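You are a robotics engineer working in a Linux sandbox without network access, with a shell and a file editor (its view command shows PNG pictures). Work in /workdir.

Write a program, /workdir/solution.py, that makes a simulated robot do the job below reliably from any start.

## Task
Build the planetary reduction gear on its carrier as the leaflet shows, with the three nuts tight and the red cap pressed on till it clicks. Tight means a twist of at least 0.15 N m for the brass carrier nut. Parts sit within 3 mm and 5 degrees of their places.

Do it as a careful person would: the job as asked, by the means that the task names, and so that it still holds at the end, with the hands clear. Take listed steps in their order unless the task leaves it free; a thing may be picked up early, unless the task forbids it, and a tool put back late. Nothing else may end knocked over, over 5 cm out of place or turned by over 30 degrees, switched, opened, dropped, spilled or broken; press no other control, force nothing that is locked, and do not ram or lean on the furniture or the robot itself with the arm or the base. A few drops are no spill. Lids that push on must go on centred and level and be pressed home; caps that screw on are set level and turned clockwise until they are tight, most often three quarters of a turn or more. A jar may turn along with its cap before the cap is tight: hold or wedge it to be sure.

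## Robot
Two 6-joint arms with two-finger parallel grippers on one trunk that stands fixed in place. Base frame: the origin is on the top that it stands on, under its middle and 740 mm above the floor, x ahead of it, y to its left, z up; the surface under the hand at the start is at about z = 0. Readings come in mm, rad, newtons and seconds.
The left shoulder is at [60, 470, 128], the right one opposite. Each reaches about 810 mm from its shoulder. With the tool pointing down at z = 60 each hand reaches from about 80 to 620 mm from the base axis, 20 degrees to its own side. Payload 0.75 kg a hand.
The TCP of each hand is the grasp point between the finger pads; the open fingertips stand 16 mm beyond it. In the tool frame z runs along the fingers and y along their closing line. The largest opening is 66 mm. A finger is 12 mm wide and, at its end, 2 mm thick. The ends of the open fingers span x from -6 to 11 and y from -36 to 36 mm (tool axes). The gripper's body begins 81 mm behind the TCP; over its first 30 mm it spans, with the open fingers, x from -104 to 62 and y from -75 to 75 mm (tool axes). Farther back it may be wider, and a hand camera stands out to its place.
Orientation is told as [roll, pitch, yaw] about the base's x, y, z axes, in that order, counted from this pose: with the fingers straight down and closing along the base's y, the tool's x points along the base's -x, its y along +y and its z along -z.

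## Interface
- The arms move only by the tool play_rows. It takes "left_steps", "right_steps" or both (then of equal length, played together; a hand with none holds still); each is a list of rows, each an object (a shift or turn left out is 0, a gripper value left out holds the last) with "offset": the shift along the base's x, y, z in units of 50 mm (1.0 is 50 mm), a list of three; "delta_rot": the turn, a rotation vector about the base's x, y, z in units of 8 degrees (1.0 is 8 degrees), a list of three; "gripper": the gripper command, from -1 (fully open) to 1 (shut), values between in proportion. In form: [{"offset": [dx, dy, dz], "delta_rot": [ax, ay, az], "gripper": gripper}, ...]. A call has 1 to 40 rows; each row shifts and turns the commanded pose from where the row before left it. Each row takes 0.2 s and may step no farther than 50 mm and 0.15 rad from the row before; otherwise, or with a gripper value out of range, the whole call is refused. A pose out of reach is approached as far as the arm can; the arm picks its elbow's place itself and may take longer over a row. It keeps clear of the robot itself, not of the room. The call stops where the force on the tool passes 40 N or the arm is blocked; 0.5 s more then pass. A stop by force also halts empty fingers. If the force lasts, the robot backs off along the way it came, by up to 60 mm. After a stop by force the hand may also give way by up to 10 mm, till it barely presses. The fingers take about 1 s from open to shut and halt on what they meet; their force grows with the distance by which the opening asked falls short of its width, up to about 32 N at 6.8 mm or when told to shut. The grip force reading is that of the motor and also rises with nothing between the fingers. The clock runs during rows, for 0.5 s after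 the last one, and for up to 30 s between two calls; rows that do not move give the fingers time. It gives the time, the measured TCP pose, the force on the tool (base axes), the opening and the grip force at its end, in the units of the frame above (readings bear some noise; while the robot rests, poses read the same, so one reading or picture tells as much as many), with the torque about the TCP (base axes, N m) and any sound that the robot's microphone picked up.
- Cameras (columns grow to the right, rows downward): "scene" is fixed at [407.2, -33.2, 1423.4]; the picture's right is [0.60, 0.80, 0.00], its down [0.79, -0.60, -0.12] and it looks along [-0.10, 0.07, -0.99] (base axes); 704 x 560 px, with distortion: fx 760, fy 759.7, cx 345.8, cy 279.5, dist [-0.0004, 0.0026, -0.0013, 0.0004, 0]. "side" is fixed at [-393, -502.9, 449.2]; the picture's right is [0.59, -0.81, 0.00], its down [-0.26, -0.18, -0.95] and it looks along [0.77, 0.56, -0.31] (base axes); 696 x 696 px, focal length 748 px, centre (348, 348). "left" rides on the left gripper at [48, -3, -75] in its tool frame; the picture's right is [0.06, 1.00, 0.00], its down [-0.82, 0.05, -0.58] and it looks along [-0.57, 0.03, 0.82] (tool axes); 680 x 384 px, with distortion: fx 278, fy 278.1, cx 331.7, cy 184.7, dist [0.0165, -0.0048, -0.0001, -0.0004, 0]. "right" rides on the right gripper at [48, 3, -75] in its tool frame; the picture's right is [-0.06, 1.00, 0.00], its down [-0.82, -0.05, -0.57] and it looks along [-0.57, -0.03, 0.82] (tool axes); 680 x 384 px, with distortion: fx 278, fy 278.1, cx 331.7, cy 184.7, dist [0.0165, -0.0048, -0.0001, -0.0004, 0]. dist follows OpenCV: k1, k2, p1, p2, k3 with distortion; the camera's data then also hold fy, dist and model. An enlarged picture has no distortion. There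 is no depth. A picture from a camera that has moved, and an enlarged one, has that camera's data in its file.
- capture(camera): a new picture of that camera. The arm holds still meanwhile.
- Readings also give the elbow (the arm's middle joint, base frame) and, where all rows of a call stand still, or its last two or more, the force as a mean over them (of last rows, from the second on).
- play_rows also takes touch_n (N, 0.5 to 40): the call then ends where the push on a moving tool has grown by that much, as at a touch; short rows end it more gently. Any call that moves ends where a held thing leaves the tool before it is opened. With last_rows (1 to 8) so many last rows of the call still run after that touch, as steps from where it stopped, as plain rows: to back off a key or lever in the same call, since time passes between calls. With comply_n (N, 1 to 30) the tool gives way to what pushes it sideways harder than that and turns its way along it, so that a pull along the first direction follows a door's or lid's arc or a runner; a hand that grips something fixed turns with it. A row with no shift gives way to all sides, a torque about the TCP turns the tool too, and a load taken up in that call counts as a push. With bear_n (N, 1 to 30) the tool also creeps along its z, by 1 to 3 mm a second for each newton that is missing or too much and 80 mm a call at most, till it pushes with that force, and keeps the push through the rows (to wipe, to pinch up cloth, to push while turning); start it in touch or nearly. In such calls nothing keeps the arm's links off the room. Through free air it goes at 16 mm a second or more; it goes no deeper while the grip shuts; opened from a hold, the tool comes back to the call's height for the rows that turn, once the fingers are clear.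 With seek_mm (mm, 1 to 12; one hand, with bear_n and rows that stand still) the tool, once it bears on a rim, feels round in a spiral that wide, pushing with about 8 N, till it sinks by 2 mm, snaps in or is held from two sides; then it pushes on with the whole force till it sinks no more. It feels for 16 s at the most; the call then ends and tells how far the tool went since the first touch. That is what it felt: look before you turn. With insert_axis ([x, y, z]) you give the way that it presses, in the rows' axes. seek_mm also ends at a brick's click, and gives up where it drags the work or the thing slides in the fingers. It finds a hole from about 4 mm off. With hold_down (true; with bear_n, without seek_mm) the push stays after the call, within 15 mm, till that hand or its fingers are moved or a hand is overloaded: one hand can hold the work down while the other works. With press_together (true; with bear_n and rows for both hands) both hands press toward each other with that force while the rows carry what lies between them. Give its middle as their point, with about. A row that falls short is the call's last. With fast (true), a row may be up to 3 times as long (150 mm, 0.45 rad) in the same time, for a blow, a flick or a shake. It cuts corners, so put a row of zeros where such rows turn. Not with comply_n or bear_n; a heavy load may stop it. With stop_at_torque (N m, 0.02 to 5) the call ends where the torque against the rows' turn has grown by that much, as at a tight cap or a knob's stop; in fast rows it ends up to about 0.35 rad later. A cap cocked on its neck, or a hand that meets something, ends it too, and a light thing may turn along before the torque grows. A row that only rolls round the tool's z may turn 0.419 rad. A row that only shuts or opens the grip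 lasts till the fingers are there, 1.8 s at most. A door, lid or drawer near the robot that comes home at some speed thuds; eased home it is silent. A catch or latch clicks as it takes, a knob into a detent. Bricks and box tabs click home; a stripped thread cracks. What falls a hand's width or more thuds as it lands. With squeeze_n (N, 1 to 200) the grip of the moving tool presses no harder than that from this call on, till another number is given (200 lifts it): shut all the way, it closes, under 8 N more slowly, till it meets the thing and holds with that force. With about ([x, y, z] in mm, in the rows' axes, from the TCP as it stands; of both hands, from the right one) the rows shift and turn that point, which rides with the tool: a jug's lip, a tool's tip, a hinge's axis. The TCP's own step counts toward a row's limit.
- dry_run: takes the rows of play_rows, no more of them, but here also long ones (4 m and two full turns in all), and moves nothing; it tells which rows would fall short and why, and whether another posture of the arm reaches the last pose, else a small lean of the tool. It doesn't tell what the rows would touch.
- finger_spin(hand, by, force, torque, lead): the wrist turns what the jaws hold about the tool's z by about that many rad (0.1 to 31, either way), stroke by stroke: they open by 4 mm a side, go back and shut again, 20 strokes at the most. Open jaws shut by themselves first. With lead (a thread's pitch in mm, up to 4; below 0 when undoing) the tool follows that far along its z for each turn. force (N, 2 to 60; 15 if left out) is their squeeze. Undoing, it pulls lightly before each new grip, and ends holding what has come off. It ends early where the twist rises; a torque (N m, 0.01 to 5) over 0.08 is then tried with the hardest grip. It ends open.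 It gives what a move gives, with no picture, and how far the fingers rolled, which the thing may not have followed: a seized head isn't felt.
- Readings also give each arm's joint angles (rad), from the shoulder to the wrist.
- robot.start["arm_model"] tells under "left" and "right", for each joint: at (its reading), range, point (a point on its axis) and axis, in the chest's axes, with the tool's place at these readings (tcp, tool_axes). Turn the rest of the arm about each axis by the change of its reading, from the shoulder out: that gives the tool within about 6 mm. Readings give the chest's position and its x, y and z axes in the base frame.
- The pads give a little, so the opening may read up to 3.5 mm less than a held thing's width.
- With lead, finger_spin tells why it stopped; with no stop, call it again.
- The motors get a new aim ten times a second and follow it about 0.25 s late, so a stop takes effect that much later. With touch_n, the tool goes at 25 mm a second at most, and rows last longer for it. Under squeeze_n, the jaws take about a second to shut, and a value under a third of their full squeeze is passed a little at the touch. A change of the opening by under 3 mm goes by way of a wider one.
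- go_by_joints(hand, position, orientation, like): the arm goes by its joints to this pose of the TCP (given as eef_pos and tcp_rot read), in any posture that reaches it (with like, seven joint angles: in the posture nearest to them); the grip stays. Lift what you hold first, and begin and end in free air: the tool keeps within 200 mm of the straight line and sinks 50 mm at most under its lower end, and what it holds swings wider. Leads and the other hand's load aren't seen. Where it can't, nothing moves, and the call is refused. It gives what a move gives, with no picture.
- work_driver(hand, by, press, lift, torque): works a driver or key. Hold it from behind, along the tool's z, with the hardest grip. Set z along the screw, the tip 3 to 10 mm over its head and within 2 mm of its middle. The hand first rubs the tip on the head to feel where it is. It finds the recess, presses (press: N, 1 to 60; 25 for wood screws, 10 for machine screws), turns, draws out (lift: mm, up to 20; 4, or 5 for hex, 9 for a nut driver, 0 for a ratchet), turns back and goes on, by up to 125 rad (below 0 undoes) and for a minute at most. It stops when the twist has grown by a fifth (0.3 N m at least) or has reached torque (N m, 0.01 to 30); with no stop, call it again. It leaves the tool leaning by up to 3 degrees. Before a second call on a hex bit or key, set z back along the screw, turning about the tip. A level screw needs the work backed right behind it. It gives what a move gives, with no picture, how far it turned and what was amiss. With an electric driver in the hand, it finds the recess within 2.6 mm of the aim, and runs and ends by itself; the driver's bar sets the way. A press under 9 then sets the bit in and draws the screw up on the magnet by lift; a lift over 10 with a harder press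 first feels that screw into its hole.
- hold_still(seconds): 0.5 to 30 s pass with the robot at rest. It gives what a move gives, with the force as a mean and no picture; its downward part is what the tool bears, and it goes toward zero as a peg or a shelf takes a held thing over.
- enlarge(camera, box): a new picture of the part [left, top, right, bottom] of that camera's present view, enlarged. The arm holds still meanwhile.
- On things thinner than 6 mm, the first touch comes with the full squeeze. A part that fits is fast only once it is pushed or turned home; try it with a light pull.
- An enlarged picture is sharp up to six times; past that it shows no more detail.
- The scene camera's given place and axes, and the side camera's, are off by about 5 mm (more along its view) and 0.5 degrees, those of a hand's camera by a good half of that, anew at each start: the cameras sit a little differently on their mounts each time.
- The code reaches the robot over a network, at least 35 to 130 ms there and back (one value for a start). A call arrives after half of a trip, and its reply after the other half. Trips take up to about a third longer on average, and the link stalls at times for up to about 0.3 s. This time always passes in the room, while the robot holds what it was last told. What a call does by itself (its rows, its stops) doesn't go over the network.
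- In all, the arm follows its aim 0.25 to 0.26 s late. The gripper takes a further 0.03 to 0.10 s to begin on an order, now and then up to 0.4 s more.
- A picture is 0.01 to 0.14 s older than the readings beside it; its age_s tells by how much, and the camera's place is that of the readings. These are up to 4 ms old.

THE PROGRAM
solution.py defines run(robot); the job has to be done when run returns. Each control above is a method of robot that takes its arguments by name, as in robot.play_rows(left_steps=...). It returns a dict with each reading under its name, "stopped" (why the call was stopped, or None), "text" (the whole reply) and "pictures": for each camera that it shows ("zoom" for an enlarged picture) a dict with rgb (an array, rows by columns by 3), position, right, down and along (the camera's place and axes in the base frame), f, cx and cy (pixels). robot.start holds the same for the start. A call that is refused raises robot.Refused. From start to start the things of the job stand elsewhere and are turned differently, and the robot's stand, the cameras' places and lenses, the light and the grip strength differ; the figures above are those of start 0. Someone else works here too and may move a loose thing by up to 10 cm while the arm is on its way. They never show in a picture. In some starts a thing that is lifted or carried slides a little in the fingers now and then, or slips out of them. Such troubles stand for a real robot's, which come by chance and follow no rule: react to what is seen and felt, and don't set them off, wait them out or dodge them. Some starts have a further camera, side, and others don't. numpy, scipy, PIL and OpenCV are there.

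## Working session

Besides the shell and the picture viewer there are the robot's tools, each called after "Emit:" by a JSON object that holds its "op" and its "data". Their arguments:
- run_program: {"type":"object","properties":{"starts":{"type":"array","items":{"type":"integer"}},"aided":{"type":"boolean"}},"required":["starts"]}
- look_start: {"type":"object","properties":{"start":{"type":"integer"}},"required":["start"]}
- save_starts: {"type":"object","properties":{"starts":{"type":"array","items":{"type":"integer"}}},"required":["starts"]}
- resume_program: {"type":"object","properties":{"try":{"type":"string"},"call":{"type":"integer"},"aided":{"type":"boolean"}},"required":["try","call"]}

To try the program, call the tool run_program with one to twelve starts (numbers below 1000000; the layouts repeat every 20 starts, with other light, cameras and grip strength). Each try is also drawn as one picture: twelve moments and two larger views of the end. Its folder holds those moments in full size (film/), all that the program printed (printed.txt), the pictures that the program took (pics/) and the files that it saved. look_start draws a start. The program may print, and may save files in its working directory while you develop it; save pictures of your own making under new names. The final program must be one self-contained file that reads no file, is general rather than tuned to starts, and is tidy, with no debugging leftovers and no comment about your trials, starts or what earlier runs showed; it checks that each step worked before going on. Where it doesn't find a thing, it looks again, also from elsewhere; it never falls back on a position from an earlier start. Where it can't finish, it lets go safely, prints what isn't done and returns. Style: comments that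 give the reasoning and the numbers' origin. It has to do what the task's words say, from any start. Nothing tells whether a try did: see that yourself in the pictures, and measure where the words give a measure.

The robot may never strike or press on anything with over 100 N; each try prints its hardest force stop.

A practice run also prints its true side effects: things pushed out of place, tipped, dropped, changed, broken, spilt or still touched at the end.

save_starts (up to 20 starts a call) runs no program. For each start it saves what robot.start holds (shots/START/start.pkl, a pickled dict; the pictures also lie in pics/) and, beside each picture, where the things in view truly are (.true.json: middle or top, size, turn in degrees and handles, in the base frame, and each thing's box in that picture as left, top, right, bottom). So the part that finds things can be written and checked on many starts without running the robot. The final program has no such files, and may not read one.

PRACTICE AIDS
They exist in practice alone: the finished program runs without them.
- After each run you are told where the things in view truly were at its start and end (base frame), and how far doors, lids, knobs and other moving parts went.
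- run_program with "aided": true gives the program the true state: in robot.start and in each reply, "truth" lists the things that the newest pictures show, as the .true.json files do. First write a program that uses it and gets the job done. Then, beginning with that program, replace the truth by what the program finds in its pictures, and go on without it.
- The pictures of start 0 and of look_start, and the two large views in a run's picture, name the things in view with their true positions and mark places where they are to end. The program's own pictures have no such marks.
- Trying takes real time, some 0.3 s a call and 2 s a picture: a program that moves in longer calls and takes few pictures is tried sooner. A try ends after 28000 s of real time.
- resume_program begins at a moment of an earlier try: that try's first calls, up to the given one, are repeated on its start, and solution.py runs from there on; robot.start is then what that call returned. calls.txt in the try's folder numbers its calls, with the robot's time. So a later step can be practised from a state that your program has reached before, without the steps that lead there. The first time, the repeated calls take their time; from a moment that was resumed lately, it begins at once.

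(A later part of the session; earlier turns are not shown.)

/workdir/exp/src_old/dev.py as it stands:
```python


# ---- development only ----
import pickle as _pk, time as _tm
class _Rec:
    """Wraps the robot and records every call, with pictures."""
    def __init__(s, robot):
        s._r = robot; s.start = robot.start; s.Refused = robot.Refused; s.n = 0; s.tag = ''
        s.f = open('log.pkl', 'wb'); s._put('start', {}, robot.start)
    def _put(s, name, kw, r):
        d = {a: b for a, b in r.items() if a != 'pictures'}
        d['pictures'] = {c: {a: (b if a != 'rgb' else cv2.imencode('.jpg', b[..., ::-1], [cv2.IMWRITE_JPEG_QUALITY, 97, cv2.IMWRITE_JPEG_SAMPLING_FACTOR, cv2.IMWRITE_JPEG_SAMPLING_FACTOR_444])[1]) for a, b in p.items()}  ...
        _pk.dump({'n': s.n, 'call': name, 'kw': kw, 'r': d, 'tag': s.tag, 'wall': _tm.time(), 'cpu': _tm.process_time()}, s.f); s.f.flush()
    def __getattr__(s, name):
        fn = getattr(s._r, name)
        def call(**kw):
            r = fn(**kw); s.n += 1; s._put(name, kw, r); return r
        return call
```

```bash
cd /workdir && cat src/f_look.py src/dev.py tools/build.sh tools/dv.py tools/show.py
```

```text
# --------------------------------------------------------------------------------------------
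# Looking with a hand's camera, and learning from the fingers and the carrier where it truly is
# --------------------------------------------------------------------------------------------

def look(arm, centre, size):
    """The hand camera's picture, enlarged round centre so that it is size (mm) high."""
    T = arm.tool() @ arm.mount
    lens = arm.robot.start['pictures'][arm.side]
    frame = np.array(lens['rgb'].shape[1::-1], float)
    P = apply(inv(T), centre)
    half = frame / 2 * np.clip(lens['f'] * size * np.linalg.norm(P) / P[2] ** 2 / frame[1], 1 / 6, 0.99)
    middle = np.clip(np.array([lens['cx'], lens['cy']]) + lens['f'] * P[:2] / P[2], half, frame - half)
    reply = arm.robot.enlarge(camera=arm.side, box=[float(v) for v in (*(middle - half), *(middle + half))])
    view = View(next(iter(reply['pictures'].values())), T)
    mask_fingers(view, arm.mount, arm.width)
    DEV.view(view, arm)  #dev
    return view


def mask_fingers(view, mount, opening):
    root = lattice((-25, 24), (opening / 2 + 14, opening / 2 + 130), (-40, -52))
    for points in (*finger_points(opening, (0, 55, 75)), root, root * (1, -1, 1)):
        view.ignore(view.silhouette(apply(inv(mount), points), int(view.f / 200) + 2))


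def sighting_pose(arm, target, distance, R):
    """The tool's pose in which the camera has target this far off, 18 degrees from the tool's z:
    the fingertips begin at 27."""
    return pose(target - R @ (arm.mount[:3, 3] + distance * about_y(-18 * DEG) @ Z), R)


def vantage(bench, arm, target, distance, yaws):
    """A clear pose from which the camera looks down on target; None if there is none."""
    across = np.cross(unit((target - arm.shoulder) * (1, 1, 0)), Z)
    solids, points, choices = bench.solids(), hand_points(WIDEST), []
    for yaw in yaws:
        for lean in np.arange(-5, 6) * 0.15:
            T = sighting_pose(arm, target, distance, turn(lean * across) @ about_z(yaw) @ DOWN)
            slant = math.acos(unit((T @ arm.mount)[:3, 3] - target)[2])
            cost = arm.strain(T) + 3 * abs(slant - 0.3) + 0.2 * abs(arm.solve(T)[5] - arm.q[5])
            if np.isfinite(cost) and gaps(solids, apply(T, points)).min() > 15:
                choices.append((cost, T))
    return min(choices, key=lambda choice: choice[0])[1] if choices else None


def shifted(view, T, pixels):
    return moved(T, np.r_[pixels * T[2, 3] / view.f, 0])


def find_fingers(arm):
    """Their tips' edges, as a Fit of the tool's pose."""
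    shape = Shape()
    for side in (-1, 1):
        y = arm.width / 2 - 0.12
        outer, near, far = np.array([(8.4, y + 1.49, 16), (8.34, y, 16), (-1.68, y, 16)]) * (1, side, 1)
        shape.line(outer, near, 3).line(near, far, 14)
        shape.line(outer, outer + 25 * np.array([0.189, 0.479 * side, -1]), 30)
        shape.line(far, far + 25 * np.array([-0.352, 0.096 * side, -1]), 30)
    view = look(arm, apply(arm.tool(), TIP), 0.56 * arm.width + 22)
    view.blind[:] = 0
    T = inv(arm.mount)
    _, shift = view.slide(shape, T, view.f * 0.07, 1 + int(view.f / 500))
    return view.fit(shape, shifted(view, T, shift), spread(4, 0.01), 6)


def find_carrier(view, guess, reach):
    tries, loose = [], spread(10, 0.1)
    yaws, heights = ((0, -0.06, 0.06, -0.12, 0.12), (0, -15, 15)) if reach > 20 else ((0,), (0,))
    for yaw in yaws:
        for height in heights:
            T = inv(view.T) @ guess @ pose(height * Z, about_z(yaw))
            score, shift = view.slide(CARRIER, T, reach * view.f / T[2, 3], 3, 160)
            tries.append((score, shifted(view, T, shift)))
    tries.sort(key=lambda found: -found[0])
    best = max((view.fit(CARRIER, T, loose, 8) for _, T in tries[:4]), key=lambda fit: fit.score)
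    return view.fit(CARRIER, best.T, loose, 3)


def calibrate(arms, sightings, carrier):
    """Least squares over both arms' errors and the carrier's pose, which is level at a known height.

    A sighting is (arm, its joints, a Fit of the carrier), or (arm, None, a Fit of its fingers).
    """
    prior = np.r_[[0.05] * 6, [0.002] * 3, [2.5] * 3, [0.005] * 3]  # how large the errors may be
    for round_ in range(6):
        level = pose((*carrier[:2, 3], DISC_TOP), about_z(heading(carrier[:, 0])))
        x = np.r_[arms[0].errors, arms[1].errors, step_between(level, carrier)]
        A = np.diag(1 / np.r_[prior, prior, 100, 100, 0.1, 0.0003, 0.0003, 0.3] ** 2)
        b = -A @ x
        for arm, q, fit in sightings:
            H, first = np.zeros((6, 36)), 15 * arms.index(arm)
            seen = arm.mount @ fit.T
            H[:, first + 9:first + 15] = carried(fit.T)
            noise = fit.covariance + spread(0.1, 0.0003)
            if q is None:
                miss = step_between(np.eye(4), seen)
            else:
                joints = carried(seen) @ arm.rates(arm.true_angles(q))
                H[:, first:first + 6] = joints
                H[:, first + 6:first + 9] = (joints * arm.weights(q))[:, [1, 2, 4]]
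                H[:, 30:] = -np.eye(6)
                noise = noise + spread(0.15, 0.001, seen)
                miss = step_between(carrier, arm.tool(q) @ seen)
            weight = np.linalg.inv(noise)
            if round_ > 2:  # a sighting that disagrees with the rest counts for less
                weight /= 1 + miss @ weight @ miss / 30
            A += H.T @ weight @ H
            b -= H.T @ weight @ miss
        change = np.linalg.solve(A, b)
        arms[0].errors, arms[1].errors = x[:15] + change[:15], x[15:30] + change[15:30]
        carrier = nudged(carrier, change[30:])
    return carrier


# Views of the carrier that differ enough to tell the joints' errors apart:
# distance, and the tool's yaw, pitch and roll from facing it. The right arm has to lean to see it.
STANCES = {'left': [(330, 0, -0.12, 0), (220, -1.2, 0.1, 0), (260, -2.2, -0.1, 0), (280, -0.3, -0.15, -0.45),
                    (300, 0, -0.35, 0), (280, 0.3, -0.15, 0.45), (230, 1.2, 0.1, 0), (200, 0, 0, 0)],
           'right': [(360, 0, -0.25, 0), (400, -0.5, -0.6, 0.2), (330, -0.8, -0.3, 0.4), (280, 0, -0.35, 0),
                     (420, 0.3, -0.6, 0), (330, 0.8, -0.3, -0.4), (230, 0, -0.3, 0)]}


def get_bearings(bench):
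    """Finds the carrier and takes out the errors of some degrees in the arms' readings."""
    sightings = []
    carrier = pose((280, 100, DISC_TOP))
    for arm in bench.arms[::-1]:
        side = np.sign(arm.shoulder[1])
        for pitch in (0.5, 0.2, 0.7):  # other backgrounds, should the fingers not stand out
            arm.move(pose((320, 410 * side, 250), about_z(-0.4 * side) @ about_y(pitch) @ DOWN), 45, False)
            for opening in (20, WIDEST):
                arm.grip(opening)
                fit = find_fingers(arm)
                DEV.note('fingers', arm.side, fit.score)  #dev
                if fit.score > 0.45:
                    sightings.append((arm, None, fit))
                    calibrate(bench.arms, sightings, carrier)
            if sum(seer is arm for seer, _, _ in sightings) >= 2:
                break

    def sight(arm, guess, stance, reach):
        distance, yaw, pitch, roll = stance
        R = about_z(heading(guess[:3, 3] - arm.shoulder) + yaw) @ turn(roll * X) @ about_y(pitch) @ DOWN
        T = sighting_pose(arm, guess[:3, 3], distance, R)
        if not np.isfinite(arm.strain(T)):
            return False
        arm.move(T, 45, False)
        view = look(arm, guess[:3, 3], 150 + 2 * reach)
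        fit = find_carrier(view, guess, reach)
        DEV.note('carrier', arm.side, fit.score, step_between(guess, view.T @ fit.T) * (1, 1, 1, 57, 57, 57))  #dev
        if fit.score > 0.35:
            sightings.append((arm, arm.q.copy(), fit))
            bench.carrier = calibrate(bench.arms, sightings, guess)
        return fit.score > 0.35

    left = bench.arms[0]
    places = [moved(carrier, (x, y, 0)) for y in (0, 130, -130, 260) for x in (0, 120)]
    if not any(sight(left, place, STANCES['left'][0], 80) for place in places):
        raise Trouble('the carrier was not found')
    for arm in bench.arms:
        bench.take_turn(arm)
        seen = int(arm is left)
        for stance in STANCES[arm.side][seen:]:
            seen += sight(arm, bench.carrier, stance, 15 if seen else 70)
        if seen < 3:
            raise Trouble(f'the {arm.side} camera could not make out the carrier')
    DEV.note('errors', *(arm.errors[:6] / DEG for arm in bench.arms), bench.carrier[:3, 3], heading(bench.carrier[:, 0]) / DEG)  #dev


# ---- development only ----
import pickle as _pk, time as _tm
np.set_printoptions(precision=2, suppress=True, linewidth=220)
class _Rec:
    """Wraps the robot and records every call, with pictures."""
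    def __init__(s, robot):
        s._r = robot; s.start = robot.start; s.Refused = robot.Refused; s.n = 0; s.tag = ''; s.clock = robot.start['clock']
        s.f = open('log.pkl', 'wb'); s._put('start', {}, robot.start)
    def _put(s, name, kw, r):
        d = {a: b for a, b in r.items() if a != 'pictures'}
        d['pictures'] = {c: {a: (b if a != 'rgb' else cv2.imencode('.jpg', b[..., ::-1], [cv2.IMWRITE_JPEG_QUALITY, 97, cv2.IMWRITE_JPEG_SAMPLING_FACTOR, cv2.IMWRITE_JPEG_SAMPLING_FACTOR_444])[1]) for a, b in p.items()} for c, p in r.get('pictures', {}).items()}
        _pk.dump({'n': s.n, 'call': name, 'kw': kw, 'r': d, 'tag': s.tag, 'wall': _tm.time(), 'cpu': _tm.process_time()}, s.f); s.f.flush()
        s.clock = r.get('clock', s.clock)
    def __getattr__(s, name):
        fn = getattr(s._r, name)
        def call(**kw):
            r = fn(**kw); s.n += 1; s._put(name, kw, r)
            if r.get('stopped'): DEV.note('STOPPED', r['stopped'])
            for l in r.get('text', '').split('\n'):
                if 'heard' in l: DEV.note('SOUND', l[l.index('heard'):][:60])
            return r
        return call
class _Dev:
    robot = None; out = None
    def begin(s, robot):
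        s.robot = _Rec(robot); s.out = open('out.txt', 'w', buffering=1); s.meta = open('views.pkl', 'wb'); s.t0 = _tm.time(); return s.robot
    def note(s, *a):
        a = [round(float(x), 2) if isinstance(x, (float, np.floating)) else x for x in a]
        if s.out: print(s.robot.n, *a, file=s.out)
        elif getattr(s, 'loud', 0): print(*a)
    def view(s, view, arm):
        if s.out: view.n = s.robot.n; _pk.dump(('view', view.n, view.T, arm.side, arm.mount, arm.width), s.meta); s.meta.flush()
    def mark(s, view, name, T, text=''):
        if s.out: _pk.dump(('mark', view.n, name, T, text), s.meta); s.meta.flush()
    def found(s, view, tag, found):
        d = lambda f: '%s %s t%d q%.2f s%.2f w%.1f' % (f.kind.name, np.round(f.middle, 1), math.acos(np.clip(f.T[2, 2], -1, 1)) / DEG, f.quality, f.score, f.worth)
        rest = [f for f in found[1:] if f.kind is not found[0].kind or abs(f.T[:3, 2] @ found[0].T[:3, 2]) < .9 or f.T[2, 2] * found[0].T[2, 2] < -.5 or abs(f.middle[2] - found[0].middle[2]) > 4]
        s.note(tag, 'v%d' % view.n, ' | '.join(d(f) for f in found[:1] + rest[:1]))
        if found: s.mark(view, found[0].kind.name, found[0].T, '%s %.2f' % (tag, found[0].quality))
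DEV = _Dev()
#!/bin/sh
# build.sh [extra.py]: development build;  build.sh final: the tidy program
cd /workdir
if [ "$1" = final ]; then cat src/[a-z]_*.py | grep -v '#dev$' > solution.py
else cat src/[a-z]_*.py src/dev.py $1 > solution.py; fi
python -c "exec(open('solution.py').read())" && wc -l solution.py
# offline access to a dev run: views with true poses, marks, drawing
import sys,pickle,glob; sys.path.insert(0,'/workdir/tools')
for _f in sorted(glob.glob('/workdir/src/[a-z]_*.py'))+['/workdir/src/dev.py']: exec(compile(open(_f).read(),_f,'exec'))
from lg import load,pic; from mont import mont
class Rb: pass
class Run:
    def __init__(s,name):
        s.name=name; s.L=load(name); s.meta={}; s.marks={}
        with open(f'/workdir/runs/{name}/views.pkl','rb') as f:
            while True:
                try: m=pickle.load(f)
                except (EOFError,pickle.UnpicklingError): break
                if m[0]=='view': s.meta[m[1]]=m[2:]
                else: s.marks.setdefault(m[1],[]).append(m[2:])
        s.by={d['n']:d for d in s.L}
    def tagged(s,tag): return [n for n in s.meta if tag in s.by[n]['tag']]
    def view(s,n):
        T,side,mount,w=s.meta[n]; v=View(pic(s.by[n]),T); mask_fingers(v,mount,w); v.n=n; v.mount=mount; return v
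    def bench(s):
        r=Rb(); r.start=dict(s.L[0]['r']); r.start['pictures']={n:pic(s.L[0],n) for n in s.L[0]['r']['pictures']}
        b=Bench([Arm(r,x) for x in('left','right')]); b.carrier=pickle.load(open(f'/workdir/runs/{s.name}/carrier.pkl','rb')); return b
def draw(v,items,blind=False):
    img=v.rgb.copy()
    if blind: img[v.blind>0]=img[v.blind>0]//2+np.array([60,0,60],np.uint8)
    for k,(shape,T,text) in enumerate(items):
        c=[(0,255,0),(0,255,255),(255,0,255),(255,120,0)][k%4]; C=inv(v.T)@T
        for p in v.outline(shape,C,True)[2]: cv2.circle(img,tuple(np.round(p*16).astype(int)),9,c,-1,cv2.LINE_AA,4)
        if text: p=np.clip(v.project(C[:3,3])+(12,-12),(0,28),(560,375)); cv2.putText(img,text,tuple(p.astype(int)),0,.55,c,1,cv2.LINE_AA)
    return img
import sys; sys.path.insert(0,'/workdir/tools')
from lg import *; from mont import mont
run,cols,scale=sys.argv[1],int(sys.argv[2]),float(sys.argv[3])
P=pics(load(run)); idx=[]
for a in sys.argv[4:]:
    if ':' in a: i,j=a.split(':'); idx+=list(range(len(P)))[int(i or 0):int(j or len(P))]
    else: idx.append(int(a))
mont([pic(P[i])['rgb'] for i in idx],'/workdir/view/a.png',cols,scale,[f"{i} n{P[i]['n']} {P[i]['tag']}" for i in idx]); print(len(P))
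```

```bash
cd /workdir && cat src/g_find.py; ls exp exp/* tools runs
```

```text
# --------------------------------------------------------------------------------------------
# Finding loose parts: each way in which each kind can rest is tried against the picture
# --------------------------------------------------------------------------------------------

class Sighting:
    """A Fit of a kind, in the base frame."""

    def __init__(self, kind, view, fit):
        self.kind, self.view, self.T, self.score, self.share = kind, view, view.T @ fit.T, fit.score, fit.share
        self.middle = apply(self.T, kind.middle)
        self.quality = (fit.score + fit.weakest) / 2
        # Clutter matches a quarter of any outline by chance; the rest counts by its length (mm).
        self.worth = (self.quality - 0.25) * math.sqrt(fit.length / view.scale(self.middle))


def resting_doubt(kind, T, shift, height, tilt, yaw):
    """The covariance of a part at T that can slide and turn on what it lies on."""
    return spread((shift, shift, height), (tilt, tilt, yaw), inv(pose(apply(T, kind.middle))) @ T)


def lying(kind, bearing):
    """The turn of a part that lies on its side with its top this way, and its middle's height."""
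    R = about_z(bearing) @ about_y(np.pi / 2)
    return (R @ about_y(0.09) @ about_z(30 * DEG), 10.4) if kind is NUT else (R, kind.radius)  # on flange and flat


def rests(bench, kind, point, odd):
    """The kind's poses over a point: upright, or if odd lying, leaning and upside down."""
    outside, levels = bench.past_edge(point), bench.levels(point, 16)
    ways = []  # the turn, and the height of the middle
    if not odd:
        levels += [BOARD_TOP + PEG.height] * int(kind in PEGGED and outside < 0)
        ways += [(np.eye(3), level + kind.height / 2) for level in levels]
    elif kind in (PIN, CAGE, NUT, CAP):
        count = 24 if kind is NUT else 16 if kind in (PIN, CAP) else 10
        for k in range(count):
            R, height = lying(kind, k / count * np.pi * (1 if kind.reversible else 2))
            ways += [(R, level + height) for level in levels]
        if not kind.reversible:
            ways += [(DOWN, level + kind.height / 2) for level in levels]
    elif -kind.radius < outside < kind.radius + 15:
        for k in range(8):  # with its lower rim on the table and its underside on the board's edge
            out = bench.ground[:3, :3] @ polar(1, k * 45 * DEG)
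            if bench.past_edge(point + 10 * out) - bench.past_edge(point - 10 * out) > 12:
                for foot in (1.85, 1.35, 1.05, 0.88):  # from that rim to the edge, in radii
                    tilt = math.asin(min(BOARD_TOP / (foot * kind.radius), 0.75))
                    height = kind.radius * math.sin(tilt) + kind.height / 2 * math.cos(tilt)
                    ways.append((turn(tilt * np.cross(Z, out)), height))
    return [pose(np.r_[point[:2], height] - R @ kind.middle, R) for R, height in ways]


def slid(view, kind, T, reach):
    """The best place for a part within reach (mm) of T at the same height, and its score."""
    middle = apply(T, kind.middle)
    scale = view.scale(middle)
    score, shift = view.slide(kind.shape, inv(view.T) @ T, reach * scale, 2 + int(scale > 3.5))
    return score, moved(T, view.place(view.pixel(middle) + shift, middle[2]) - middle)


def spins(kind, T):
    """T turned about its axis, in steps over one tooth or side."""
    count = {COVER: 24, NUT: 5}.get(kind, 4) if kind.turns and abs(T[2, 2]) > 0.3 else 1
    return [T @ pose(R=about_z(2 * np.pi * (k - count // 2) / count / max(kind.turns, 1))) for k in range(count)]


def fitted(view, kind, T):
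    """Fits a loose part that has been placed to a few pixels."""
    T = max((slid(view, kind, spun, 2.5) for spun in spins(kind, T)), key=lambda found: found[0])[1]
    upright = abs(T[2, 2]) > 0.995
    tilt = 0.01 if upright else 0.04 if abs(T[2, 2]) < 0.2 else 0.15
    doubt = resting_doubt(kind, T, 3, 1.0 if upright else 1.5, tilt, 0.15)
    return Sighting(kind, view, view.fit(kind.shape, inv(view.T) @ T, doubt, 4))


def redness(view, point):
    """How far red outweighs green round a point: about 0.3 for wood and brass, over 1 for the cap."""
    u, v = np.clip(view.pixel(point), 0, view.size - 1).astype(int)
    half = int(6 * view.scale(point))
    patch = view.rgb[max(v - half, 0):v + half + 1, max(u - half, 0):u + half + 1].reshape(-1, 3) + 3.0
    return float(np.median(np.log(patch[:, 0] / patch[:, 1])))


def plausible(bench, sighting):
    """Whether it has the right colour, and rests on something without being sunk in it."""
    kind, points = sighting.kind, apply(sighting.T, sighting.kind.points)
    if (kind is CAP) != (redness(sighting.view, sighting.middle) > 0.75) or gaps(bench.furniture(), points).min() < -3.5:
        return False
    if kind.radius > 12 and sighting.T[:3, 2] @ unit(sighting.view.T[:3, 3] - sighting.middle) < 0.4:
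        return False  # a disc seen edge on would match any straight line
    lowest = points[:, 2].argmin()
    levels = bench.levels(sighting.middle, 4) + bench.levels(points[lowest], 4) * int(0.3 < sighting.T[2, 2] < 0.995)
    levels += [BOARD_TOP + PEG.height] * int(kind in PEGGED)
    return np.abs(np.array(levels) - points[lowest, 2]).min() < 4


def candidates(bench, view, kind, points, reach, odd):
    """Sightings of a kind within reach of the points."""
    tries, found = [], []
    for point in points:
        scored = sorted((slid(view, kind, T, reach) for T in rests(bench, kind, point, odd)), key=lambda t: -t[0])
        tries += [(score, T) for score, T in scored[:4] if score > 0.28]
    for _, T in sorted(tries, key=lambda t: -t[0]):
        if sum(np.linalg.norm(s.middle - apply(T, kind.middle)) < 14 for s in found) < 4:
            found.append(fitted(view, kind, T))
    return [s for s in found if s.share > (0.3 if kind.radius > 40 else 0.7) and plausible(bench, s)]


def identify(bench, view, kinds, point, reach=12, expected=None):
    """The best account of what a close picture shows near a point; None if there is no good one."""
    found = [s for kind in kinds for odd in (False, True) for s in candidates(bench, view, kind, [point], reach, odd)]
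    if expected is not None:
        found.append(fitted(view, kinds[0], slid(view, kinds[0], expected, reach)[1]))
    found = sorted((s for s in found if not overlaps(bench, s)), key=lambda s: -s.worth)
    DEV.found(view, 'identify', found)  #dev
    return found[0] if found and found[0].quality > (0.36 if found[0].kind is PIN else 0.45) else None


def cover_up(view, kind, T):
    """Keeps the edges of a part that is accounted for out of further searches."""
    C = inv(view.T) @ T
    if apply(C, kind.points)[:, 2].min() > 20:
        mask = view.silhouette(apply(C, kind.points), 3)
        if kind is ANNULUS:
            gap = [view.silhouette(apply(C, circle(53, z))) for z in (0, 19)]
            mask &= ~(gap[0] & gap[1])
        view.ignore(mask)


def cover_known(bench, view, over_carrier=False):
    """over_carrier: a part may have fallen on the carrier's disc, so that isn't covered."""
    for part in bench.parts + bench.fixtures:
        if part.kind is not PEG:
            cover_up(view, part.kind, part.T)
    posts = [at + lattice((-7, 7), (-7, 7), (DISC_TOP, 90)) for at in [np.zeros(3)] + STUDS]
    foot = [np.vstack([circle(66, 27), circle(66, DISC_TOP)]), lattice((-69, 69), (-69, 69), (12, 21))]
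    leaflet = apply(pose(250 * X, about_y(30 * DEG)), lattice((0,), (-222, 222), (0, 60)))
    for points in posts + [leaflet] + foot * int(not over_carrier):
        P = apply(inv(view.T) @ bench.ground, points)
        if P[:, 2].min() > 20:
            view.ignore(view.silhouette(P, 2))
    (x0, y0), (x1, y1) = bench.BOARD
    corners = apply(bench.ground, [(x0, y0, 0), (x1, y0, 0), (x1, y1, 0), (x0, y1, 0)])
    margin = int(2.5 * view.scale(view.place(view.size / 2, 0)))
    for k in range(4):
        for height in (0, BOARD_TOP):
            view.ignore_line(corners[[k - 1, k]] + height * Z, margin)


def unrest(view, point):
    """For each pixel, how far (mm) it is from a patch with edges of most directions."""
    scale = view.scale(point)
    window = (2 * int(13 * scale) + 1,) * 2
    amounts = np.sort([cv2.blur(np.float32(layer > 0.35), window) for layer in view.direction_maps(2)], axis=0)
    return cv2.distanceTransform((amounts[2] < 0.012 / scale).astype(np.uint8), cv2.DIST_L2, 3) / scale


def proposals(bench, view, kinds, odd):
    """What a wide picture seems to show besides the known things."""
    middle, found = view.place(view.size / 2, 15), []
    calm = unrest(view, middle)
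    for kind in kinds:
        step = 40 if kind.radius > 40 else 24
        axis = np.arange(-260, 261, step)
        grid = middle + lattice(axis, axis, (0,))
        uv = view.pixel(grid)
        u, v = np.clip(uv, 0, view.size - 1).astype(int).T
        near = (np.abs(uv - np.c_[u, v]) < step).all(1) & (calm[v, u] < step / 2 + kind.radius * (kind is ANNULUS))
        found += candidates(bench, view, kind, [p for p in grid[near] if bench.within(p)], 0.6 * step, odd)
    edges = view.direction_maps(2).max(0) > 0.35
    for s in found:  # print and folded cloth have edges all round what seems a part; real ones stand free
        P, scale = apply(inv(view.T) @ s.T, s.kind.points), view.scale(s.middle)
        s.worth -= 4 * edges[view.silhouette(P, int(10 * scale)) & ~view.silhouette(P, int(3 * scale))].mean()
    return [s for s in found if s.quality > 0.2]


def overlaps(bench, sighting):
    """Whether a known thing stands there. A small part may lie within the annulus."""
    for part in bench.parts + bench.fixtures:
        apart = np.linalg.norm((part.middle - sighting.middle)[:2])
        small, large = sorted((part.kind, sighting.kind), key=lambda kind: kind.radius)
        inside = large is ANNULUS and small is not ANNULUS and apart < 56 - 0.7 * small.radius
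        if part.kind is not PEG and not inside and apart < large.radius + 0.6 * small.radius:
            return True
    return False


def go_and_look(bench, point, distance, size, yaws=(0, 2.9, -2.9)):
    """A picture of a point from above, by the nearer arm that can; None if neither can."""
    for arm in sorted(bench.arms, key=lambda arm: np.linalg.norm(point - arm.shoulder)):
        T = vantage(bench, arm, point, distance, yaws)
        if T is not None:
            bench.take_turn(arm)
            bench.travel(arm, T, opening=WIDEST)
            return look(arm, point, size)
    return None


def take_stock(bench, points, yaws=(0, 2.9, -2.9), over_carrier=False, close_looks=14):
    """Looks down on the points and enters the parts that were missing."""
    views = [view for view in (go_and_look(bench, point, 280, 185, yaws) for point in points) if view]
    for view in views:
        cover_known(bench, view, over_carrier)

    def enter(sighting):
        bench.enter(sighting.kind, sighting.T)
        DEV.found(sighting.view, 'enter', [sighting])  #dev
        for view in views:
            cover_up(view, sighting.kind, sighting.T)

    # Large parts go first, as their teeth and holes pass for small ones; then what is plain to see.
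    for large in (True, False):
        kinds = [kind for kind in bench.missing() if (kind.radius > 40) == large]
        for s in sorted((s for view in views for s in proposals(bench, view, kinds, False)), key=lambda s: -s.worth):
            if s.quality > 0.62 and s.kind in bench.missing() and not overlaps(bench, s):
                enter(s)
    # What is left is faint, or lies oddly. The likeliest places get a close look.
    kinds, tried = [kind for kind in bench.missing() if kind is not SOCKET], []
    found = [s for view in views for odd in (False, True) for s in proposals(bench, view, kinds, odd)] if kinds else []
    for s in sorted(found, key=lambda s: -s.worth):
        if len(tried) < close_looks and s.kind in bench.missing() and not overlaps(bench, s) \
                and all(np.linalg.norm((s.middle - point)[:2]) > 18 for point in tried):
            tried.append(s.middle)
            DEV.found(s.view, 'doubtful', [s])  #dev
            view = go_and_look(bench, s.middle, 150 + s.kind.radius, 50 + 1.5 * s.kind.radius)
            if view:
                cover_known(bench, view, over_carrier)
                rivals = [kind for kind in KIT if (kind.radius > 40) == (s.kind.radius > 40)]
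                seen = identify(bench, view, rivals, s.middle)
                if seen and seen.kind in bench.missing():
                    enter(seen)


def tiles(bench, shift=(0, 0), margin=0):
    """Points whose pictures overlap and cover the board with 70 mm round it, row by row."""
    points = []
    for row, y in enumerate(np.array([-105, -315] + [-500] * margin + [105, 315] + [500] * margin) + shift[1]):
        xs = np.arange(-105 - 100 * margin, 300 if abs(y) > 200 else 200, 100) + shift[0]
        points += [apply(bench.ground, (x, y, 15)) for x in (xs[::-1] if row % 2 else xs)]
    return points


def search(bench, kind, near=None):
    """Looks for a missing part: round where it was, then everywhere, then from other sides."""
    rounds = [(tiles(bench), (0, 2.9, -2.9), False), (tiles(bench, (50, 0), 1), (1.0, -1.0, 2.1, -2.1), True)]
    if near is not None:
        near = np.r_[near[:2], 15]
        rounds.insert(0, ([near - 55 * X, near + 55 * X], (0, 2.9, -2.9), bench.over_carrier(near, 40)))
    for points, yaws, over_carrier in rounds:
        if kind not in bench.missing():
            return
        take_stock(bench, points, yaws, over_carrier)
exp/e1.py
exp/e2.py
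exp/e3.py
exp/exp.py
exp/fingers.py
exp/harness.py
exp/look.py
exp/s1.py
exp/shapes.py

exp:
e1.py
e2.py
e3.py
exp.py
fingers.py
harness.py
look.py
s1.py
shapes.py
src_old

exp/src_old:
a_base.py
b_vision.py
c_parts.py
d_arm.py
dev.py

runs:
002_start4
003_start0
003_start1
003_start2
003_start3
003_start5
003_start6
004_start24
004_start4
005_start24
005_start4
006_start1
006_start2
006_start24
006_start4
007_start4
008_start24
008_start4
008_start44
008_start64
009_start24
009_start4
009_start44
009_start64
010_start24
010_start4
010_start44
010_start64
011_start24
012_start0
012_start19
012_start3
012_start9

tools:
build.sh
dv.py
kin.py
lg.py
mk.sh
mont.py
r8.py
show.py
truth.py
vs.py
vz.py
```

```bash
cd /workdir && cat exp/e3.py exp/s1.py; cat tools/truth.py tools/lg.py tools/mont.py; ls shots | head -30; cat /tmp/t1.py
```

```text
def run(robot):
    now=robot.start; print(list(now))
    st=pickle.load(open('/workdir/runs/010_start24/log.pkl','rb'))['r']
    for p in st['pictures'].values(): p['rgb']=cv2.imdecode(p['rgb'],1)
    robot.start=st; h=H(robot); L=h.L; robot=h.robot
    L.take_in(robot.hold_still(seconds=.5)); L.lose_aim(); L.opening=L.width
    def spot(tag):
        nonlocal N
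        N=h.spot(L,NUT,N,3,tag,True); return N
    N=pose([279.1,112.7,77.2],L.tool()[:3,:3]@DOWN); L.grip(36); spot('start')
    L.move(h.up(L.tool(),25),10); L.roll(-2.7-L.q[5])
    def tq(tag): h.state(L,None,tag); h.log('   q5',round(L.q[5],3),'aim',round(L.aim[5],3),'M',L.reply['left_wrist_torque'],'clock',L.reply['clock'])
    for k in range(9):
        spot(f'stroke {k}'); yaw=heading(L.tool()[:,1])-np.pi/2
        G=pose([N[0,3],N[1,3],N[2,3]+10+16],about_z(yaw)@DOWN)
        h.log('phase',wrap(yaw+np.pi/2-heading(N[:,0]),60*DEG)/DEG)
        L.move(G,6); h.state(L,G,'down'); L.grip(0,squeeze_n=200); h.state(L,G,'shut')
        L.follow([L.solve(h.up(L.tool(),-1))],free=False); tq('pressed')
        q5=L.q[5]
        for part in range(4): L.roll(1.3,.4 if k<4 else .2); tq('rolled')
        L.roll(-.03); L.grip(34); tq('open'); N=pose(N[:3,3],about_z(q5-L.q[5])@N[:3,:3])
        L.move(h.up(L.tool(),6),6); L.roll(-2.7-L.q[5]+.17*(k%3)); 
def run(robot):
    robot=DEV.begin(robot); arms=[Arm(robot,s) for s in('left','right')]; bench=Bench(arms)
    get_bearings(bench); _pk.dump(bench.carrier,open('carrier.pkl','wb')); robot.tag='survey'
    for arm,ys in ((arms[1],(-115,-340)),(arms[0],(115,340))):
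        bench.take_turn(arm)
        for k,y in enumerate(ys):
            xs=[-105,-5,95,195]+([295] if abs(y)>200 else [])
            for x in (xs[::-1] if k else xs):
                p=apply(bench.ground,(x,y,15)); T=vantage(bench,arm,p,280)
                if T is None: DEV.note('no vantage',p); continue
                bench.travel(arm,T); DEV.note('tile',x,y,T[:3,3],arm.tool()[:3,3]-T[:3,3],arm.q); look(arm,p,185)
    bench.park(arms[0]); print('wall',round(_tm.time()-DEV.t0),'clock',robot.clock,'cpu',round(_tm.process_time()))
import json,glob,numpy as np
def truth(k):
    T={}
    for f in sorted(glob.glob(f'/workdir/shots/{k%20}/pics/*.true.json')):
        for t in json.load(open(f))['things']: T[(t['name'],tuple(t['centre']))]=t
    return list(T.values())
SH={'planet pin':'pin','brass planet washer':'washer','needle roller cage':'cage','planet gear':'planet','copper thrust ring':'thrust','sun gear':'sun','annulus gear':'annulus','carrier cover':'cover'}
import pickle,cv2,numpy as np
def load(run,decode=True):
    out=[]
    with open(f'/workdir/runs/{run}/log.pkl','rb') as f:
        while True:
            try: d=pickle.load(f)
            except (EOFError,pickle.UnpicklingError): break
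            out.append(d)
    last={}
    for d in out:
        if 'left_eef_pos' in d['r']: last=d['r']
        d['state']=last
    return out
def pic(d,name=None):
    ps=d['r']['pictures']
    p=dict(ps[name] if name else next(iter(ps.values())))
    p['rgb']=np.ascontiguousarray(cv2.imdecode(p['rgb'],1)[...,::-1]); return p
def pics(L): return [d for d in L[1:] if d['r'].get('pictures') and d['call'] in('capture','enlarge')]
import sys
from PIL import Image, ImageDraw
def mont(files,out,cols,scale=1.0,labels=None):
    ims=[Image.open(f).convert('RGB') if isinstance(f,str) else Image.fromarray(f) for f in files]
    w=int(max(i.width for i in ims)*scale);h=int(max(i.height for i in ims)*scale)
    rows=(len(ims)+cols-1)//cols
    M=Image.new('RGB',(w*cols,h*rows))
    for k,i in enumerate(ims):
        i=i.resize((int(i.width*scale),int(i.height*scale)),Image.LANCZOS)
        d=ImageDraw.Draw(i); d.text((3,3),labels[k] if labels else (files[k][-24:] if isinstance(files[k],str) else str(k)),fill=(255,255,0))
        M.paste(i,((k%cols)*w,(k//cols)*h))
    M.save(out)
if __name__=='__main__':
    mont(sys.argv[4:],sys.argv[1],int(sys.argv[2]),float(sys.argv[3]))
0
1
10
11
12
13
14
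15
16
17
18
19
2
3
4
5
6
7
8
9
exec(open('/workdir/tools/dv.py').read())
import time
DEV.loud=1
for name in sys.argv[1:]:
    R=Run(name); b=R.bench(); V=[R.view(n) for n in R.tagged('survey')]; print(name); it=iter(V); t=time.time()
    def go_and_look(bench,point,distance,size,yaws=None): return next(it) if distance==280 else None
    take_stock(b,[0]*len(V),close_looks=9); print(time.time()-t,[k.name for k in b.missing()])
```

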